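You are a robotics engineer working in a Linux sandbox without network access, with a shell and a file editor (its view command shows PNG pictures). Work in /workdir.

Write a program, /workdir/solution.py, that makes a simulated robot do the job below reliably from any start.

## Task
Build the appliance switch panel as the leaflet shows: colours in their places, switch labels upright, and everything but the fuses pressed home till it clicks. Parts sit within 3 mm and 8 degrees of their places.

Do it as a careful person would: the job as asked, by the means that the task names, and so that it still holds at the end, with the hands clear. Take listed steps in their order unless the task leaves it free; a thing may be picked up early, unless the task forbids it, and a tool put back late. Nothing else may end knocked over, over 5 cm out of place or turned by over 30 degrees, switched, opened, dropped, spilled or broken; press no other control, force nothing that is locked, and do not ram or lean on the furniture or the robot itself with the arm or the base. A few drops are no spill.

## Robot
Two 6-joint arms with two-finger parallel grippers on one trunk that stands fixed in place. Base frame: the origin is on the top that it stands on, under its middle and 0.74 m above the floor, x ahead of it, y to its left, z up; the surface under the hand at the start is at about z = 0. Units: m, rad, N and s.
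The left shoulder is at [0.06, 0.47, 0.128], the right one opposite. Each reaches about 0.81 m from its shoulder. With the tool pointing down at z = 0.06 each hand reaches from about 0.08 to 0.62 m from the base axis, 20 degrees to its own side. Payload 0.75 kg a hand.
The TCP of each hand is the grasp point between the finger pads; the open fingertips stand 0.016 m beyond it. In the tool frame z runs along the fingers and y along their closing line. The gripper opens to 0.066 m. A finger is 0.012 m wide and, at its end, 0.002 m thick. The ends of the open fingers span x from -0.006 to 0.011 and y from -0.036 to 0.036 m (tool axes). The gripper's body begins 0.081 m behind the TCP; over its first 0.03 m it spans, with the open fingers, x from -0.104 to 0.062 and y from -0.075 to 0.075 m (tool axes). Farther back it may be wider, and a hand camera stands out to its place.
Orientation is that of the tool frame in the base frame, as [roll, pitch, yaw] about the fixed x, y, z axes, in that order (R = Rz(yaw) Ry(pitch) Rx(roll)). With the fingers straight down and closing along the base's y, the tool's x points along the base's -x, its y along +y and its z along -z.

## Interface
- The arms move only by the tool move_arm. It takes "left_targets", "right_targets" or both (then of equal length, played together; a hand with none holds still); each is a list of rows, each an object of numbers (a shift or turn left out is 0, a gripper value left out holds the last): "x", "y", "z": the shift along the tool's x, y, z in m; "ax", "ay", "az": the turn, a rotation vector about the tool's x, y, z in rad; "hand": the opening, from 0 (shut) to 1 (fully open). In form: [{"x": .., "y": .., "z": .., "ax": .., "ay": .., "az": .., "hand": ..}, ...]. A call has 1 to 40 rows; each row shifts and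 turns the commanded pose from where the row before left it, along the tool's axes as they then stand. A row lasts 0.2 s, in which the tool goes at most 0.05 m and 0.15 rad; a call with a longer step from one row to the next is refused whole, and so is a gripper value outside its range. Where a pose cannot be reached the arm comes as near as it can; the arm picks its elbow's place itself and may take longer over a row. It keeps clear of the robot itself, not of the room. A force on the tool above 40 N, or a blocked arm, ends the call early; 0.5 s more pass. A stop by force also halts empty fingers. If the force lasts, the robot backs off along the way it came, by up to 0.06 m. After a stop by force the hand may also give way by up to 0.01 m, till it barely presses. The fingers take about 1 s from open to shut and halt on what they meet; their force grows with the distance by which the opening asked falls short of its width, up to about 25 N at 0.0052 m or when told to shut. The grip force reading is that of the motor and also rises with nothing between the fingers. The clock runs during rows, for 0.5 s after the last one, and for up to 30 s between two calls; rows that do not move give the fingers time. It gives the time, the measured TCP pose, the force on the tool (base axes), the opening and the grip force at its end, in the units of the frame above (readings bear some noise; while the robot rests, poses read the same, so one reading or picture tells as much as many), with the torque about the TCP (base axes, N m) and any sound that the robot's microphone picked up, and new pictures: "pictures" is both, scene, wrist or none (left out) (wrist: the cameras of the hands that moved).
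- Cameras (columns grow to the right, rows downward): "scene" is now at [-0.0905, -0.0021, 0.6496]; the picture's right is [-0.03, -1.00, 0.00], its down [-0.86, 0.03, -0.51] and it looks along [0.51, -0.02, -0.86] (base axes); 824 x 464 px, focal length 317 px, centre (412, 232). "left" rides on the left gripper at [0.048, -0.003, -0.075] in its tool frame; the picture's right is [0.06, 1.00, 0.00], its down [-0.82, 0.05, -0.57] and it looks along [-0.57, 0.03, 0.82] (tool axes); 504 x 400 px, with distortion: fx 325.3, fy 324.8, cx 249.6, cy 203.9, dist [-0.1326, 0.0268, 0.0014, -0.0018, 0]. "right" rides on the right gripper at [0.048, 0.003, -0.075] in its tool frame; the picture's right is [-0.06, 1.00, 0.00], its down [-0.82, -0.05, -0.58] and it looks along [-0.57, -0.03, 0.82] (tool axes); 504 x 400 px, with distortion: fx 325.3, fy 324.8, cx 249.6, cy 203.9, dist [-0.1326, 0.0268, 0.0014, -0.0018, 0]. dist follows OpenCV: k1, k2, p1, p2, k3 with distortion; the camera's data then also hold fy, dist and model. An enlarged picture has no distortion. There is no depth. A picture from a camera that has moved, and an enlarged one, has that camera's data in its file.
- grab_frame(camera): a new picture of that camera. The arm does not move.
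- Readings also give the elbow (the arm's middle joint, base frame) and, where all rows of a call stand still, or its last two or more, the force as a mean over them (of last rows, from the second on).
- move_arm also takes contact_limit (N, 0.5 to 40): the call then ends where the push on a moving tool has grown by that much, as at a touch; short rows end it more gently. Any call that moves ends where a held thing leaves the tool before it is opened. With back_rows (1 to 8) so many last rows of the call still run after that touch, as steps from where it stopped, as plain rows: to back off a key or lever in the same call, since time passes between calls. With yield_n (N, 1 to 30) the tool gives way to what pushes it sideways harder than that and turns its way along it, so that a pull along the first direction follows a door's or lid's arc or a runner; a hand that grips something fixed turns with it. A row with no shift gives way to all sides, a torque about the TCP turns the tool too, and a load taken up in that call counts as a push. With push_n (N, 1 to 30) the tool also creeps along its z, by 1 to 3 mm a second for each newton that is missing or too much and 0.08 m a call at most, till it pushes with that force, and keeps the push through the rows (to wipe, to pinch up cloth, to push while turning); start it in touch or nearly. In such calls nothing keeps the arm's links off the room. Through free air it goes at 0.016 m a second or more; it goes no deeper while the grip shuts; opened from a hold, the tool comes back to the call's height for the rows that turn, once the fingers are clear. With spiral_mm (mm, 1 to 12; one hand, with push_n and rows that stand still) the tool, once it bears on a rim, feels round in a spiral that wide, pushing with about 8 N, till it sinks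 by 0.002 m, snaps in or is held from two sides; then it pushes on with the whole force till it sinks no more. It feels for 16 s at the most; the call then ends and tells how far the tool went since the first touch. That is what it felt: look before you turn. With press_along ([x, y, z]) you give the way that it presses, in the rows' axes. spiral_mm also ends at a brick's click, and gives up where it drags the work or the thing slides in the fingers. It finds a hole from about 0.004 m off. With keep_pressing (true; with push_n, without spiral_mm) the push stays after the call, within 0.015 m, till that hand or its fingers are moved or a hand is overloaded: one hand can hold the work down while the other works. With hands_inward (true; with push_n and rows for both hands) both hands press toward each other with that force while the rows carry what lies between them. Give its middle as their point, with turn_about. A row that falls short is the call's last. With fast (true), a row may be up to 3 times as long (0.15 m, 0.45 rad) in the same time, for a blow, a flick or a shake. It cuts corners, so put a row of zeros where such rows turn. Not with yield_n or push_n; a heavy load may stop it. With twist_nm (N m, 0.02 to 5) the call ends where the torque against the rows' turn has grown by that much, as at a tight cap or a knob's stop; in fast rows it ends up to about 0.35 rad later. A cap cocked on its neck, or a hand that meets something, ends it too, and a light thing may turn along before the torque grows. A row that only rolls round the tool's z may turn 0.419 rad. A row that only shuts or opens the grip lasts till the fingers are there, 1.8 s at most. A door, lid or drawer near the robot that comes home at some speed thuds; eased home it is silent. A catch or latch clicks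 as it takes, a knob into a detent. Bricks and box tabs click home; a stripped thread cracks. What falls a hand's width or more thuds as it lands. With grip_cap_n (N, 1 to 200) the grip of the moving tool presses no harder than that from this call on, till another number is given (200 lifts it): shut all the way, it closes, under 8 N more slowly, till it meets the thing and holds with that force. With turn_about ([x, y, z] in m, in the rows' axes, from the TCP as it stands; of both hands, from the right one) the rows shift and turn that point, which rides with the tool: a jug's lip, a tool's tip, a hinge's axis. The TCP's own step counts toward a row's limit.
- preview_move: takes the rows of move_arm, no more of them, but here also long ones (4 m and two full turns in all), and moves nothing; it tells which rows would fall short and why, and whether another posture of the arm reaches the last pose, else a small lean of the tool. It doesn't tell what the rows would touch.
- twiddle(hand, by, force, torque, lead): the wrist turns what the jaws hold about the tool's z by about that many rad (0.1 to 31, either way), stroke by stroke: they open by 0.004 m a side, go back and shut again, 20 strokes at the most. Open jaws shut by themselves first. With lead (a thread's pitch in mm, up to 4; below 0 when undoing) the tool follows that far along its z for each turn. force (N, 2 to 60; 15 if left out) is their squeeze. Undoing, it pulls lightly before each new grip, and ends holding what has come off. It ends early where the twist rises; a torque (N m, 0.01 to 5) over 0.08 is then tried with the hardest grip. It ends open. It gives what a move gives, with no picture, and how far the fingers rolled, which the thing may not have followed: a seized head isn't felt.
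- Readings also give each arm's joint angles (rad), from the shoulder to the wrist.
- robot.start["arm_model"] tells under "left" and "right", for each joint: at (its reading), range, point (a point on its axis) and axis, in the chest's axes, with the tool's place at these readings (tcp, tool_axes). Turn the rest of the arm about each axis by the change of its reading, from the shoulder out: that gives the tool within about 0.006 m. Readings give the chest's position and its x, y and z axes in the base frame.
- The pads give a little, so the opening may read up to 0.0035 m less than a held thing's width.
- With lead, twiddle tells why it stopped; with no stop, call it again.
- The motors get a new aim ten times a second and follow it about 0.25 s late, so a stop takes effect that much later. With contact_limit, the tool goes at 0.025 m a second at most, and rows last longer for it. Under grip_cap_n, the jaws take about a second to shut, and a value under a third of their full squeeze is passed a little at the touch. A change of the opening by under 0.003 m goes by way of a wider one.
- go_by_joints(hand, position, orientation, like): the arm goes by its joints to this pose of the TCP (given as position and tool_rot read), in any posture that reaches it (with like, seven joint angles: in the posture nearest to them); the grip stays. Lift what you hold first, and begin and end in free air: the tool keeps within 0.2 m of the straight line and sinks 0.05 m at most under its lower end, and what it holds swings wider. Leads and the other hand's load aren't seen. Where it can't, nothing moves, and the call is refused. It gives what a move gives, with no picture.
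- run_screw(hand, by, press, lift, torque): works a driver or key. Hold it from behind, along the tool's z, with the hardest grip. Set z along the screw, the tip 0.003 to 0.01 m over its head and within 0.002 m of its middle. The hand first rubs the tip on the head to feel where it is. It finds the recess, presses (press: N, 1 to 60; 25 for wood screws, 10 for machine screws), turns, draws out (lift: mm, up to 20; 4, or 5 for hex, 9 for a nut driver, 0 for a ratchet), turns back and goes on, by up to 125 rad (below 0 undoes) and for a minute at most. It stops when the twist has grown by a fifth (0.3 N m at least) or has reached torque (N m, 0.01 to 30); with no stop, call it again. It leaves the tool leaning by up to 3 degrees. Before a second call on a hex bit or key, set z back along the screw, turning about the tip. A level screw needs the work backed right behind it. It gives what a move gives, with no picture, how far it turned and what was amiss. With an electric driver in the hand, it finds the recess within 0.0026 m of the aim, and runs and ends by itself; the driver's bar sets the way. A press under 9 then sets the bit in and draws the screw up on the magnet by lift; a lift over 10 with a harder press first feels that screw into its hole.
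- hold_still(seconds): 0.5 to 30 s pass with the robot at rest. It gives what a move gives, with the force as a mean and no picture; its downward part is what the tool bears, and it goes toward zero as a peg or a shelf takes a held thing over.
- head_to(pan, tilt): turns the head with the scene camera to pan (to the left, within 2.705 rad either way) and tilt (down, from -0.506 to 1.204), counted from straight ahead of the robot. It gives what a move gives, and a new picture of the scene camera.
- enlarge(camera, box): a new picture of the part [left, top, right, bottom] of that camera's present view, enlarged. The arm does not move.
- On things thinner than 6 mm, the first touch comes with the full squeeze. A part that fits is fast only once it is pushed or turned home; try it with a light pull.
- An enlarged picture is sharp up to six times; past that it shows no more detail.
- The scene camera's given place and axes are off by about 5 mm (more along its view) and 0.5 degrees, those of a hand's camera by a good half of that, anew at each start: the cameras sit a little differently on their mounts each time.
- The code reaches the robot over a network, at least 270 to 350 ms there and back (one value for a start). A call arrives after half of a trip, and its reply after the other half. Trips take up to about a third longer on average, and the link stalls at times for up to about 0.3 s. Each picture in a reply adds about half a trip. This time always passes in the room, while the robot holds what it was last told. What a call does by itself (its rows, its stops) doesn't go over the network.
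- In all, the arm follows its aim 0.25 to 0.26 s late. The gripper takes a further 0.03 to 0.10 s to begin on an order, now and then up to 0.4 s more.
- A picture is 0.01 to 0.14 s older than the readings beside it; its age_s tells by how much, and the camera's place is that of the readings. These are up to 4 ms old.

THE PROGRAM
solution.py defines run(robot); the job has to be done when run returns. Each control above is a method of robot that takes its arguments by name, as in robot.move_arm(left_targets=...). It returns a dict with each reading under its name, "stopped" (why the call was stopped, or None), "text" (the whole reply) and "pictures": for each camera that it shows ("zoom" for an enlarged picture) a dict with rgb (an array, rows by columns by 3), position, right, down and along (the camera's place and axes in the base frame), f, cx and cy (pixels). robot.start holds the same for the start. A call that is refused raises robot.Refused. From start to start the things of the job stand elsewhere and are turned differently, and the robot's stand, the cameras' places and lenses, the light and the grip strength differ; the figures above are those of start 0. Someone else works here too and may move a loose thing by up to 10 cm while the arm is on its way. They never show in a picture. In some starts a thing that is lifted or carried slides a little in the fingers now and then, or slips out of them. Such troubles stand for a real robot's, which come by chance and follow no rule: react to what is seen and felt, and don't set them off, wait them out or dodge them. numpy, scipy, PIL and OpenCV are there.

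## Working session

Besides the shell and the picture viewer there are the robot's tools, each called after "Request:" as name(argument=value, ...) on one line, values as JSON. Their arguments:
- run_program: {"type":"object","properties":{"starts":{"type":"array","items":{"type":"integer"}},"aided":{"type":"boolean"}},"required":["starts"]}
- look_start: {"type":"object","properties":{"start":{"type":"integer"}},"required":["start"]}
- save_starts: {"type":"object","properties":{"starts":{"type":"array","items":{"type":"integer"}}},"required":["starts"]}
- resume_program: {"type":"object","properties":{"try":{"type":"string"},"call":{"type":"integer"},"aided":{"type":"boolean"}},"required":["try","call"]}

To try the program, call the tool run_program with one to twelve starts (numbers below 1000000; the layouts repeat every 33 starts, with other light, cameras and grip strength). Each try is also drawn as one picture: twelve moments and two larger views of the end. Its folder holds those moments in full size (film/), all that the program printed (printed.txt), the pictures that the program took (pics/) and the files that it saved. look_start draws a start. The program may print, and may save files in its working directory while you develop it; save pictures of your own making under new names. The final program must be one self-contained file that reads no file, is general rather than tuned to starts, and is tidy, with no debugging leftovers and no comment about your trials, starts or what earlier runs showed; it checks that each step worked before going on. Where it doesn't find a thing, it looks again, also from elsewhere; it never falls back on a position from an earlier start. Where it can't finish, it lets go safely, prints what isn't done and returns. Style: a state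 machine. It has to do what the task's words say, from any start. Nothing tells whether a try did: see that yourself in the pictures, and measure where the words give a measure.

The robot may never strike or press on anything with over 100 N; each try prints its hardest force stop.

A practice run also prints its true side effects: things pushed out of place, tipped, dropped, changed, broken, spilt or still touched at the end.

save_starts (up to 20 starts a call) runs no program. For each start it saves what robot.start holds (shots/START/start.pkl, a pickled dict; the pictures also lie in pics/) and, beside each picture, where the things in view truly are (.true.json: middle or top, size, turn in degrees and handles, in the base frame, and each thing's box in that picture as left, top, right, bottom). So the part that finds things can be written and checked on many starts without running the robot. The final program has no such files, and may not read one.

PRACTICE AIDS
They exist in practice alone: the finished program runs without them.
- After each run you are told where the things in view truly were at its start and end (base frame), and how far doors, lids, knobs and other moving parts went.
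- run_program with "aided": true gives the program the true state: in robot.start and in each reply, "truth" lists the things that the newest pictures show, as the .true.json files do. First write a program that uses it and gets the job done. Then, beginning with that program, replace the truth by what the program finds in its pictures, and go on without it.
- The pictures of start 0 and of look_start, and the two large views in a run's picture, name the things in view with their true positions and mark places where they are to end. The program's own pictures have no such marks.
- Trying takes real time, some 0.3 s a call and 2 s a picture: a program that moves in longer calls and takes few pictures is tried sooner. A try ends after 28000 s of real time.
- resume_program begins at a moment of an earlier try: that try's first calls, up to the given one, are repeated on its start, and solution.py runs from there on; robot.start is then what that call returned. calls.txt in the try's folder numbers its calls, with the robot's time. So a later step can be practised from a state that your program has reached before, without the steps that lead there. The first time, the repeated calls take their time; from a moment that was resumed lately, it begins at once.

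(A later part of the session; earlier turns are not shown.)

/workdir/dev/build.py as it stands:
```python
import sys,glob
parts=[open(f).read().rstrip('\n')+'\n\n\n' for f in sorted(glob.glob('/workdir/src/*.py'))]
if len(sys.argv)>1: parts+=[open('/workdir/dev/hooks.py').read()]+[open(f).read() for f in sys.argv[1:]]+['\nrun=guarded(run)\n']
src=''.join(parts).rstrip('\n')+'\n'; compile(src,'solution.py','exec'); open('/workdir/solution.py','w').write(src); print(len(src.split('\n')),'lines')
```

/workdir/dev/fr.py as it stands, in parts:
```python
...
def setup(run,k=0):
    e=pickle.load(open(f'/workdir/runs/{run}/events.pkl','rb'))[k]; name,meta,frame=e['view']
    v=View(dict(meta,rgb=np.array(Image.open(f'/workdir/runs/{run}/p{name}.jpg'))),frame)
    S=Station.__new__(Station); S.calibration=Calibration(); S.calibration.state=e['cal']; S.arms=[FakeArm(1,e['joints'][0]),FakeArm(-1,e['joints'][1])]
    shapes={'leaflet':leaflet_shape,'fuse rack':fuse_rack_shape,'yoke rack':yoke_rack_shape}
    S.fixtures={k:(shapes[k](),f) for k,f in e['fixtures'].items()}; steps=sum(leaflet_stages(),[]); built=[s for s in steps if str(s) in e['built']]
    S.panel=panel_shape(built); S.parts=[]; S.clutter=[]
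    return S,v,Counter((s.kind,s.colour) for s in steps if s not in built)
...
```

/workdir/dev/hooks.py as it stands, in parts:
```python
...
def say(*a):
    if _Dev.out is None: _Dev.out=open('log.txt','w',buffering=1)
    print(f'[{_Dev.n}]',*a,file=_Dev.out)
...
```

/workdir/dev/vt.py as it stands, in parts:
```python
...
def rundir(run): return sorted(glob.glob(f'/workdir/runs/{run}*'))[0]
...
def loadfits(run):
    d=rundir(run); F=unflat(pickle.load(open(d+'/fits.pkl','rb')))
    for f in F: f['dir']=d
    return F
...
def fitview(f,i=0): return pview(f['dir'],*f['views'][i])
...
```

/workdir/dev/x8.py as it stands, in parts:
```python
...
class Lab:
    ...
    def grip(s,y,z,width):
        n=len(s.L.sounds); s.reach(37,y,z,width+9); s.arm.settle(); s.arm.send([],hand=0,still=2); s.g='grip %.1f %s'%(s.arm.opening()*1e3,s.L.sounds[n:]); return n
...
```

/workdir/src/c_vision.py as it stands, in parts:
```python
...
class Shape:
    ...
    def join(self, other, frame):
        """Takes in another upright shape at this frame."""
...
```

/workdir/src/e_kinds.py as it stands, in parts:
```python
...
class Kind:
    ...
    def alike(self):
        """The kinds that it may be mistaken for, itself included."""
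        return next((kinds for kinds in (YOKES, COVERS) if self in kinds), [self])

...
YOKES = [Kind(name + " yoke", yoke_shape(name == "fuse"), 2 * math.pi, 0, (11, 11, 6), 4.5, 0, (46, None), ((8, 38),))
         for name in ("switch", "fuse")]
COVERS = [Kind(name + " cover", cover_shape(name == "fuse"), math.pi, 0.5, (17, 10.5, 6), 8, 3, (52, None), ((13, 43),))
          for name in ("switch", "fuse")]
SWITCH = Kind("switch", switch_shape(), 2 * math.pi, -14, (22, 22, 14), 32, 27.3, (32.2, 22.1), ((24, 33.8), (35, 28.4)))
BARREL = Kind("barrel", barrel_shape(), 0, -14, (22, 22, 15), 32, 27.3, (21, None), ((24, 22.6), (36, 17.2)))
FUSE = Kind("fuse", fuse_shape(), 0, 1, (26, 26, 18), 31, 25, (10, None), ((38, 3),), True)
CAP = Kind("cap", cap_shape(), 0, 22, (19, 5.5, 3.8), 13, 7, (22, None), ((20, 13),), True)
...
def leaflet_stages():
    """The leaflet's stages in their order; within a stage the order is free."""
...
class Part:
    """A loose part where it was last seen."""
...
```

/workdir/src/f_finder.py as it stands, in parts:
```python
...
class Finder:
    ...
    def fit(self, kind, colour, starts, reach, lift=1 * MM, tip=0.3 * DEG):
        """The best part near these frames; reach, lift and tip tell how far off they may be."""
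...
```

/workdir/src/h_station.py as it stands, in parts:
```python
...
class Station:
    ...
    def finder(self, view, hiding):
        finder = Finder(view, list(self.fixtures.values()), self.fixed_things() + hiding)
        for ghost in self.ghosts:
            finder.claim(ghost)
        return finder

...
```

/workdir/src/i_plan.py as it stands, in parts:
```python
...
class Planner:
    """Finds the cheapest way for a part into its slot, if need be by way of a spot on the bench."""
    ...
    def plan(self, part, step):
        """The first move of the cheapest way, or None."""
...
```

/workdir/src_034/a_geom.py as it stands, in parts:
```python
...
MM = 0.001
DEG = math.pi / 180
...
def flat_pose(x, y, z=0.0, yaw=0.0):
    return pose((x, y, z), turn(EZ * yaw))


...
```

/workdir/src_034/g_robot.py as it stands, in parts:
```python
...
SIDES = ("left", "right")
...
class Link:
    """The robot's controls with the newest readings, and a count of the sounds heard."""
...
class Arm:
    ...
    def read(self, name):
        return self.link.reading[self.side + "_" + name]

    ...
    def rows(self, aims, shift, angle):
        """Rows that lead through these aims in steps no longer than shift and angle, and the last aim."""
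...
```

```bash
cd /workdir; sed -n '90,140p' dev/vt.py; sed -i 's/S.parts=\[\]; S.clutter=\[\]/S.parts=[]; S.clutter=[]; S.ghosts=[]/' dev/fr.py; cat src/d_parts.py | head -170; grep -n "^\[53[0-9]\]" runs/034_start66/log.txt | head; grep -n "^\[141[0-9]\]" runs/034_start84/log.txt | head
```

```text
    for m,c,first in((.8,(P[1]+P[2])/2,1),(.6,(P[2]+P[3])/2,2),(.2,P[4],2),(.9,P[4]+.08*T[:3,2],5)):
        for j in range(first+1): tau[j]+=np.cross(c-P[j],[0,0,-9.81*m])@A[j]
    return tau
U=np.array([1e3,1e3,1e3,1/DEG,1/DEG,1/DEG])

def rundir(run): return sorted(glob.glob(f'/workdir/runs/{run}*'))[0]
def unflat(o):
    if isinstance(o,tuple) and len(o)==2 and isinstance(o[0],str) and o[0]=='SHAPE':
        s=Shape(1); s.__dict__.update(o[1]); return s
    if isinstance(o,(list,tuple)): return type(o)(unflat(x) for x in o)
    if isinstance(o,dict): return {k:unflat(v) for k,v in o.items()}
    return o
def loadfits(run):
    d=rundir(run); F=unflat(pickle.load(open(d+'/fits.pkl','rb')))
    for f in F: f['dir']=d
    return F
def pview(d,name,meta,frame):
    p=dict(meta); p['rgb']=np.array(Image.open(glob.glob(f'{d}/p{name}.*')[0]).convert('RGB')); v=View(p,frame); v.name=name; return v
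def fitview(f,i=0): return pview(f['dir'],*f['views'][i])
def fitblockers(f):
    a=f['a']; return f['k'].get('blockers',a[3] if len(a)>3 else ())
def showfits(F,ns,k=1,crop=False,W=2020):
    ims=[]
    for n in ns:
        fs=[f for f in F if f['n']==n]
        for name in dict.fromkeys(f['views'][0][0] for f in fs):
            g=[f for f in fs if f['views'][0][0]==name]; v=fitview(g[0]); items=[]
            for f in g:
                to=v.frame@inverse(f['views'][0][2]); items.append((f['shape'],to@f['frame'],[(s,to@p,m) for s,p,m in fitblockers(f)]))
            ims.append(overlay(v,items,k,crop,f"{n} "+' '.join('%.2f'%f['share'] for f in g)))
    sheet(ims,W=W)
def showpics(run,ns,k=1,W=2020):
    ims=[]
    for n in ns:
        for f in sorted(glob.glob(f'{rundir(run)}/p{n:04d}_*')):
            im=cv2.resize(np.array(Image.open(f).convert('RGB')),None,fx=k,fy=k,interpolation=cv2.INTER_CUBIC); im=(255*(im/255.)**0.8).astype(np.uint8)
            cv2.putText(im,str(n),(3,14),0,.5,(255,255,0),1,cv2.LINE_AA); ims.append(im)
    sheet(ims,W=W)
def aims_of(L,a,start):
    T=rpose(start,a); aim=pose(T[:3,3]+5*MM*EZ,tool_rot(tool_heading(T))); out=[]
    for e in L:
        for r in (e["kw"].get(a+"_targets",[]) if e["call"]=="move_arm" else []):
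            aim=aim@pose([r.get(k,0) for k in 'xyz'],turn([r.get('a'+k,0) for k in 'xyz']))
        if a+'_targets' in e['kw'] and (e.get('stopped') or any('out of reach' in k for k in e)): aim=rpose(e,a)
        out.append(aim)
    return out

def bigview(s,run='009'):
    d=f'/workdir/runs/{run}_start{s}'; L=pickle.load(open(d+'/log.pkl','rb')); st=pickle.load(open(d+'/cal.pkl','rb'))
    T=[np.array(Image.open(f'{d}/p{n:04d}_zoom.png').convert('RGB')) for n in range(6,15)]
    p=dict(L[9]['pics']['zoom']); p['rgb']=np.vstack([np.hstack(T[3*i:3*i+3]) for i in range(3)]); p['cx']+=824; p['cy']+=464
# ---------------------------------------------------------------- the kit and its surroundings, in mm

SLOTS = (45, 15, -15, -45)
ROW = 37
DECK = 52
RACK_TOP = 14
RIM = ((0, 1), (1, 0))


def housing_shape():
    """The origin is the middle of the deck."""
    shape = Shape(3.0)
    shape.rect((0, 0, 0), (142, 176), RIM)
    shape.box((142, 176), -41, 0)
    shape.rect((0, 0, -41), (180, 220), RIM, weight=0.5)
    shape.box((180, 220), -DECK, -41)
    shape.box((22, 16), -36, -14, at=(0, -95))
    for x in (-ROW, ROW):
        shape.rect((x, 0, 0), (36, 120), bright=1)
    for y in SLOTS:
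        shape.rect((0, y, 0), (9.2, 27.2), bright=-1, weight=2)
    shape.spacing = 1.5
    for x, y, width in ((ROW, 68, 8), (ROW, -68, 5.4), (9 - ROW, 68, 5.4), (9 - ROW, -68, 8)):
        shape.tier(width, 0, 11, None, 1.5, weight=0.3, at=(x, y))
    return shape


def yoke_shape(fused):
    shape = Shape(2.0)
    shape.tier((46, 150), 0, 8)
    for y in SLOTS:
        if fused:
            shape.ring((0, y, 8), 18.2)
        else:
            shape.rect((0, y, 8), (32.6, 20.6))
        shape.rect((-21.1, y, 8), (3.6, 22))
    for y in (68, -68):
        shape.ring((0 if fused else 9, y, 8), 8.7 if (y > 0) == fused else 6.2)
    return shape


def cover_shape(fused):
    shape = Shape(2.0)
    shape.tier((52, 156), 0, 13)
    for y in SLOTS:
        if fused:
            shape.ring((0, y, 13), 22.6, bright=1)
        else:
            shape.rect((0, y, 13), (32.9, 23.1), bright=1)
    return shape


def barrel_shape():
    shape = Shape(1.0)
    shape.tier(18, 0, 22, 1.3, None)
    shape.tier(26, 22, 24, 0.4, 0.4)
    shape.tier(21, 24, 36, None, 0.8)
    shape.tier(16, 36, 41, None, 0.75)
    shape.ring((0, 0, 40.2), 10.8, ((-0.7, 0.7), (-0.7, 0.7)), bright=1)
    shape.ring((0, 0, 41), 12.4, ((0, 1), (-0.7, 0.7)))
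    return shape


def switch_shape():
    """The white bar on the rocker lies toward +x."""
    shape = Shape(1.0)
    shape.tier((32.1, 20), 0, 22, 0.5, None)
    shape.tier((38, 25), 22, 24)
    shape.tier((32.2, 22.1), 24, 35, None, 0.6)
    rocker = pose((0, 0, 38.1), turn(-EY * 5.7 * DEG))
    shape.rect(rocker[:3, 3], (26.2, 17), RIM, rot=rocker[:3, :3])
    shape.rect(carry(rocker, EX * 9.6), (4, 15), bright=-1, weight=2, rot=rocker[:3, :3])
    shape.solid(carry(rocker, list(product((-13.1, 13.1), (-8.5, 8.5), (0, -6)))))
    return shape


def fuse_shape():
    shape = Shape(0.8)
    shape.tier(10, 0, 7.3, 0.85, None, weight=0.5)
    shape.tier(10, 7.3, 31, None, None)
    shape.tier(10, 31, 38, None, 0.85)
    for z in (7.3, 31):
        shape.ring((0, 0, z), 10, ((1, 0), (1, 0)))
    return shape


def cap_shape():
    shape = Shape(1.0)
    shape.tier(22, 0, 20, 0.0, 1.0)
    return shape


def fuse_rack_shape():
    shape = Shape(2.0)
    shape.tier((28, 168), 0, 19)
    for y in (-63, -21, 21, 63):
        shape.ring((0, y, 19), 10.7, bright=1)
    return shape


def yoke_rack_shape():
    shape = Shape(2.0)
    shape.box((150, 104), 0, 5)
    for y in (-30, 30):
        shape.box((150, 12), 0, RACK_TOP - 0.5, at=(0, y))
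    return shape


def leaflet_shape():
    """The origin is the middle of the leaflet's lower edge; it leans toward +x."""
    shape, slope = Shape(8.0), turn(-EY * 58 * DEG)
    shape.rect(slope @ EX * 153, (306, 425), bright=-1, rot=slope)
    shape.solid([(x, y, z) for x, z in ((0, 0), (162.2, 259.5), (170, 259.5), (170, 0)) for y in (-212.5, 212.5)])
    return shape


def block_shape(size, low, high):
    shape = Shape(1e3)
    shape.tier(size, low, high, None, None)
    return shape


def finger_shape(opening):
    """The outline of the fingertips in the tool's frame; opening in m."""
    shape = Shape(0.8)
    for sign in (1, -1):
        front, back, outer, flank, heel = (np.array([x, sign * (opening / MM / 2 + y), z]) for x, y, z in (
            (8.67, -0.13, 16), (-1.22, -0.2, 16), (8.67, 1.5, 16), (13.09, 12.05, -7), (-12.83, 3.03, -16.2)))
        shape.line(front, back, EX, EX, bright=EZ, count=12)
        shape.line(front, outer, EX, EX, bright=EZ, count=3)
        shape.line(outer, flank, EX, EX, bright=EZ, count=24)
        shape.line(back, heel, EX, EX, bright=-EX, count=24)
    return shape


def jaw_shape(opening):
    """What the fingers and their carriages hide, in the tool's frame; opening in m."""
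    shape, half = Shape(1.0), opening / MM / 2
    sections = (((8.7, -1.2), (-0.1, 1.5), 16), ((23.3, -28.6), (7.4, 36.4), -60))
    for sign in (1, -1):
        shape.solid([(x, sign * (half + y), z) for xs, ys, z in sections for x in xs for y in ys])
        shape.box((44, 80), -70, -37, at=(-1, sign * (half + 45)))
    return shape


def hand_points(opening):
    """Points on the outside of the hand in the tool's frame: those of the fingers, then those of the body."""
    fingers = []
    for z in (16, 10, 3, -5, -14, -24, -36, -50, -64):
        back, front = np.interp(-z, (-16, 16, 50), (-4, -14, -26)), np.interp(-z, (-16, 16, 50), (10, 16, 24))
        outer = np.interp(-z, (-16, 7, 30), (2, 12.5, 20))
        fingers += [(x, sign * (opening / MM / 2 + y), z) for sign in (1, -1) for y in (0, outer)
                    for x in np.linspace(back, front, 4)]
    body = list(product((-25, 25), np.linspace(-75, 75, 7), (-81, -111)))
    body += product((38, 62), (-12, 12), (-66, -88))
    body += product((-104, -80, -55), (-24, 24), (-100, -150))
    body += product((-32, 32), (-36, 36), (-135, -170, -200, -235))
    return np.array(fingers) * MM, np.array(body) * MM
353:[536] survey > plan 6 parts, missing [], clutter [[681.0, -547.0]] 
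354:[536] plan > approach == brown fuse -> brown fuse for place 3 | right tilt 15 yaw 60>45 open 25 cost 1.3 at [ 331. -118.    0.] elb 1.86 1.19 
355:[538]   fit fuse brown 0.00 [ 0.3 -0.3  0.3  0.5  0.3 -0.6]
356:[538] approach > withdraw  
357:[539] withdraw > audit  
358:[539] audit > survey  
1074:[1412]   fit fuse brown 0.00 [  6.8 -10.9   0.    0.    0.   -0. ]
1075:[1412]   fit fuse None 0.00 [-7.5 -6.8  0.  -0.  -0.  -0. ]
1076:[1412]   fit fuse black 0.00 [23.6  3.   0.  -0.   0.  -0. ]
1077:[1412]   fit fuse brown 0.00 [-15.4  -7.2  -0.   -0.   -0.1  -0. ]
1078:[1412]   fit fuse brown 0.00 [  6.8 -10.9   0.    0.    0.   -0. ]
1079:[1412]   fit fuse None 0.00 [-7.5 -6.8  0.  -0.  -0.  -0. ]
1080:[1412]   fit fuse black 0.00 [23.6  3.   0.  -0.   0.  -0. ]
1081:[1412]   fit fuse brown 0.00 [-15.4  -7.2  -0.   -0.   -0.1  -0. ]
1082:[1415]   fit fuse brown 0.78 [ 1.8  4.1 -0.1  0.  -0.   0.1]
1083:[1415] search > plan 8 parts, missing [], clutter [[684.0, -546.0]] 
```

```bash
cd /workdir; time python3 dev/fr.py 034 2>&1 | cut -c1-260
```

```text
034_start66 H[342   2] 21s miss [] extra [] weak [] left 
034_start69 H[341 -98] 26s miss ['black fuse'] extra ['None fuse'] weak [] left ['3877p[ 702 -633]', '42p[329  99]', '28p[257 134]', '27p[329 159]']
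034_start70 H[243 -51] 27s miss [] extra [] weak [] left 
034_start71 H[ 339 -103] 18s miss [] extra [] weak [] left 
034_start72 H[ 294 -102] 25s miss [] extra [] weak [] left 
034_start73 H[338   1] 28s miss [] extra [] weak [] left 
034_start76 H[ 291 -147] 22s miss [] extra [] weak [] left 
034_start77 H[243 -99] 28s miss [] extra [] weak [] left 
034_start79 H[238   0] 39s miss [] extra [] weak [] left 
034_start81 H[290 -49] 25s miss [] extra [] weak [] left 
034_start82 H[ 341 -101] 21s miss ['black fuse'] extra [] weak [] left ['3370p[ 704 -635]', '167p[ -30 -536]', '64p[ 456 -182]', '45p[-31 532]']
034_start84 H[347   1] 27s miss [] extra [] weak [] left 
real	2m39.822s
user	5m5.350s
sys	0m2.695s
```

```bash
cd /workdir; cat > dev/ap.py <<'EOF'
exec(open('/workdir/dev/fr.py').read().split("if __name__")[0])
import re
KINDS=YOKES+COVERS+[SWITCH,BARREL,FUSE,CAP]
def one2(run):
    F=loadfits(run); log=open(rundir(run)+'/log.txt').read(); E=pickle.load(open(rundir(run)+'/events.pkl','rb')); out=[]
    ns={}
    for m in re.finditer(r'\[(\d+)\] plan > approach == (\w+) (\w+).*?\n((?:.*\n)*?)\[(\d+)\] approach >',log):
        for n in range(int(m[1])+1,int(m[5])+1): ns[n]=m[2]
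    done=set(); cnt=Counter()
    for f in F:
        if f['fn']=='fit' and f['n'] in ns and f['n'] not in done:
            kind=next(k for k in KINDS if k.shape.rows.shape==f['shape'].rows.shape and np.allclose(k.shape.rows,f['shape'].rows))
            if kind not in (FUSE,SWITCH) and kind not in YOKES: continue
            cnt[kind]+=1
            if cnt[kind]>10: continue
            done.add(f['n'])
            k=max(i for i,e in enumerate(E) if e['n']<f['n'])
            if k not in cache: cache.clear(); cache[k]=setup(run,k)[0]
            S=cache[k]; v=fitview(f); jaws=[b[:2] for b in f['k']['blockers']]
            colour=ns[f['n']]; colour=None if colour=='None' else colour
            Fi=S.finder(v,jaws); res=[]
            for kk,yaw in product(kind.alike(),(0,math.pi) if kind.period>math.pi else (0,)):
                p=Fi.fit(kk,colour,[f['frame']@flat_pose(0,0,0,yaw)],8*MM,3*MM,.7*DEG); res.append('%.2f'%p.score+(str(p.colour)[:3] if kind is FUSE else ''))
            out.append('%d %s(%s) %.2f:%s'%(f['n'],kind.name[0]+kind.name[-1],str(colour)[:3],f['share'],'/'.join(res)))
    return run+' '+' | '.join(out)
cache={}
if __name__=='__main__':
    for r in mp.Pool(2,maxtasksperchild=1).imap(one2,['034_start%s'%a for a in sys.argv[1:]]): print(r)
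EOF
time python3 dev/ap.py 66 84 73 81 2>&1 | cut -c1-1500
```

```text
034_start66 38 se(gre) 0.92:0.81/0.70/0.56/0.46 | 39 se(gre) 0.90:0.83/0.72/0.55/0.48 | 74 se(gre) 0.50:0.50/0.41/0.94/0.78 | 75 se(gre) 0.49:0.49/0.41/0.92/0.77 | 110 sh(ora) 0.75:0.75/0.59 | 111 sh(ora) 0.75:0.76/0.58 | 148 sh(blu) 0.79:0.79/0.62 | 149 sh(blu) 0.74:0.74/0.57 | 187 sh(gre) 0.79:0.80/0.65 | 188 sh(gre) 0.79:0.80/0.60 | 221 sh(yel) 0.75:0.75/0.60 | 222 sh(yel) 0.74:0.75/0.56 | 481 fe(bro) 0.80:0.79bro | 482 fe(bro) 0.85:0.85bro | 509 fe(bla) 0.89:0.89bla | 510 fe(bla) 0.90:0.90bla | 538 fe(bro) 0.00:0.81bro | 551 fe(red) 0.80:0.80red | 552 fe(red) 0.83:0.83red
034_start84 42 se(gre) 0.91:0.79/0.69/0.55/0.45 | 43 se(gre) 0.90:0.81/0.70/0.53/0.46 | 80 se(gre) 0.50:0.50/0.42/0.93/0.78 | 81 se(gre) 0.49:0.49/0.41/0.91/0.77 | 117 sh(ora) 0.79:0.79/0.64 | 118 sh(ora) 0.76:0.76/0.61 | 150 sh(blu) 0.73:0.73/0.62 | 151 sh(blu) 0.80:0.79/0.65 | 189 sh(gre) 0.79:0.80/0.68 | 190 sh(gre) 0.77:0.77/0.63 | 208 sh(yel) 0.79:0.79/0.63 | 209 sh(yel) 0.82:0.82/0.65 | 240 sh(gre) 0.82:0.81/0.66 | 241 sh(gre) 0.78:0.79/0.63 | 497 fe(bro) 0.78:0.79bro | 498 fe(bro) 0.81:0.82bro | 525 fe(bla) 0.85:0.85bla | 526 fe(bla) 0.85:0.85bla | 559 fe(red) 0.83:0.82red | 560 fe(red) 0.86:0.86red | 607 fe(bro) 0.00:0.76bro | 688 fe(bro) 0.00:0.77bro | 769 fe(bro) 0.00:0.78bro | 850 fe(bro) 0.07:0.73bro
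034_start73 38 se(gre) 0.91:0.84/0.73/0.58/0.48 | 39 se(gre) 0.89:0.82/0.71/0.55/0.47 | 71 se(gre) 0.50:0.50/0.41/0.92/0.78 | 72 se(gre) 0.48:0.48/0.41/0.91/0.76 | 109 sh(ora) 0.52:0.51/0.42 | 110 sh(ora) 0.53:0.53/0.43 | 154 sh(blu) 0.00:0.00/0.00 | 164 sh(gre) 0.77:0.78/0.58 | 165 sh(gre) 0.76:0.76/0.54 | 205 sh(yel) 0.77:0.77/0.60 | 206 sh(yel) 0.77:0.77/0.55 | 238 sh(blu) 0.77:0.77/0.61 | 239 sh(blu) 0.75:0.75/0.58 | 504 fe(bro) 0.83:0.83bro | 505 fe(bro) 0.84:0.84bro | 531 fe(bla) 0.77:0.77bla | 532 fe(bla) 0.80:0.80bla | 568 fe(bro) 0.78:0.78bro | 569 fe(bro) 0.73:0.73bro | 596 fe(red) 0.83:0.81red | 597 fe(red) 0.81:0.80red | 682 fe(Non) 0.02:0.54bla | 799 fe(Non) 0.09:0.07red
034_start81 38 se(gre) 0.91:0.77/0.66/0.55/0.45 | 39 se(gre) 0.89:0.85/0.73/0.58/0.47 | 75 se(gre) 0.50:0.50/0.42/0.93/0.78 | 76 se(gre) 0.49:0.49/0.42/0.91/0.77 | 112 sh(ora) 0.00:0.00/0.00 | 123 sh(blu) 0.56:0.56/0.46 | 124 sh(blu) 0.55:0.55/0.43 | 165 sh(gre) 0.83:0.83/0.66 | 166 sh(gre) 0.84:0.84/0.61 | 204 sh(yel) 0.71:0.71/0.56 | 205 sh(yel) 0.69:0.70/0.53 | 260 sh(ora) 0.81:0.82/0.67 | 261 sh(ora) 0.80:0.79/0.62
real	0m17.030s
user	0m31.154s
sys	0m1.438s
```

```bash
cd /workdir; cat > dev/pr.py <<'EOF'
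exec(open('/workdir/dev/fr.py').read().split("if __name__")[0])
S,v,w=setup('034_start71',2)
for a,s in zip(S.arms,SIDES): a.side=s
Pl=Planner(S); steps=sum(leaflet_stages(),[])
for kind,step in ((SWITCH,steps[2]),(BARREL,steps[6]),(CAP,steps[-1]),(COVERS[0],steps[10])):
  for r in (0.66,0.696,0.73,0.76):
    out=[]
    for yaw in ((-54,0,45,90) if kind.period else (0,)):
        b=math.radians(-24); part=Part(kind,step.colour,flat_pose(.06+r*math.cos(b),.47+r*math.sin(b),0,yaw*DEG)); S.parts=[part]
        t=time.process_time(); m=Pl.plan(part,step)
        if m:
            T=m.frame@m.grip.tool; out.append('%s %s tilt%.0f cost %.1f'%(m.arm.side[0],'slot' if m.step else 'bench',math.acos(-T[2,2])/DEG,m.cost))
        else: out.append('none')
    print(kind.name,r,out)
EOF
time python3 dev/pr.py; time python3 dev/mock.py 2>&1 | tail -8 | cut -c1-250
```

```text
switch 0.66 ['l bench tilt30 cost 5.2', 'l bench tilt30 cost 5.0', 'l slot tilt30 cost 1.4', 'l slot tilt30 cost 1.5']
switch 0.696 ['l bench tilt45 cost 6.7', 'l bench tilt40 cost 6.2', 'l slot tilt40 cost 2.6', 'l slot tilt40 cost 2.8']
switch 0.73 ['l bench tilt55 cost 9.2', 'l bench tilt55 cost 9.9', 'l slot tilt50 cost 4.5', 'none']
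switch 0.76 ['none', 'none', 'none', 'none']
barrel 0.66 ['l slot tilt30 cost 1.2']
barrel 0.696 ['l slot tilt40 cost 2.2']
barrel 0.73 ['l slot tilt50 cost 3.8']
barrel 0.76 ['l slot tilt55 cost 6.8']
cap 0.66 ['l slot tilt40 cost 2.5']
cap 0.696 ['l slot tilt40 cost 2.6']
cap 0.73 ['l slot tilt50 cost 3.9']
cap 0.76 ['none']
switch cover 0.66 ['none', 'none', 'l slot tilt30 cost 1.6', 'l slot tilt30 cost 1.6']
switch cover 0.696 ['none', 'none', 'l slot tilt40 cost 2.7', 'l slot tilt45 cost 4.2']
switch cover 0.73 ['none', 'none', 'l slot tilt50 cost 5.5', 'none']
switch cover 0.76 ['none', 'none', 'none', 'none']
Traceback (most recent call last):
  File "/workdir/dev/mock.py", line 36, in <module>
    st=st()
  File "<string>", line 2415, in w
  File "<string>", line 2225, in press
  File "<string>", line 2464, in _hso
  File "<string>", line 1114, in read
KeyError: 'right_mean force'
real	0m5.377s
user	0m5.877s
sys	0m0.108s

real	2m1.380s
user	2m5.024s
sys	0m1.883s
```

```bash
cd /workdir; cat > dev/none.py <<'EOF'
class _Late(BaseException): pass
_c2=Link.call
def _tcall(self,control,**kw):
    if self.reading['time']>3300: raise _Late()
    return _c2(self,control,**kw)
Link.call=_tcall
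_run0=run
def run(robot):
    try: _run0(robot)
    except _Late: print('DEV time limit'); say('## time limit')
EOF
python3 dev/build.py dev/none.py && python3 -c "import solution; print('ok')"; rm -rf src_035; cp -r src src_035
```

```text
2489 lines
ok
```

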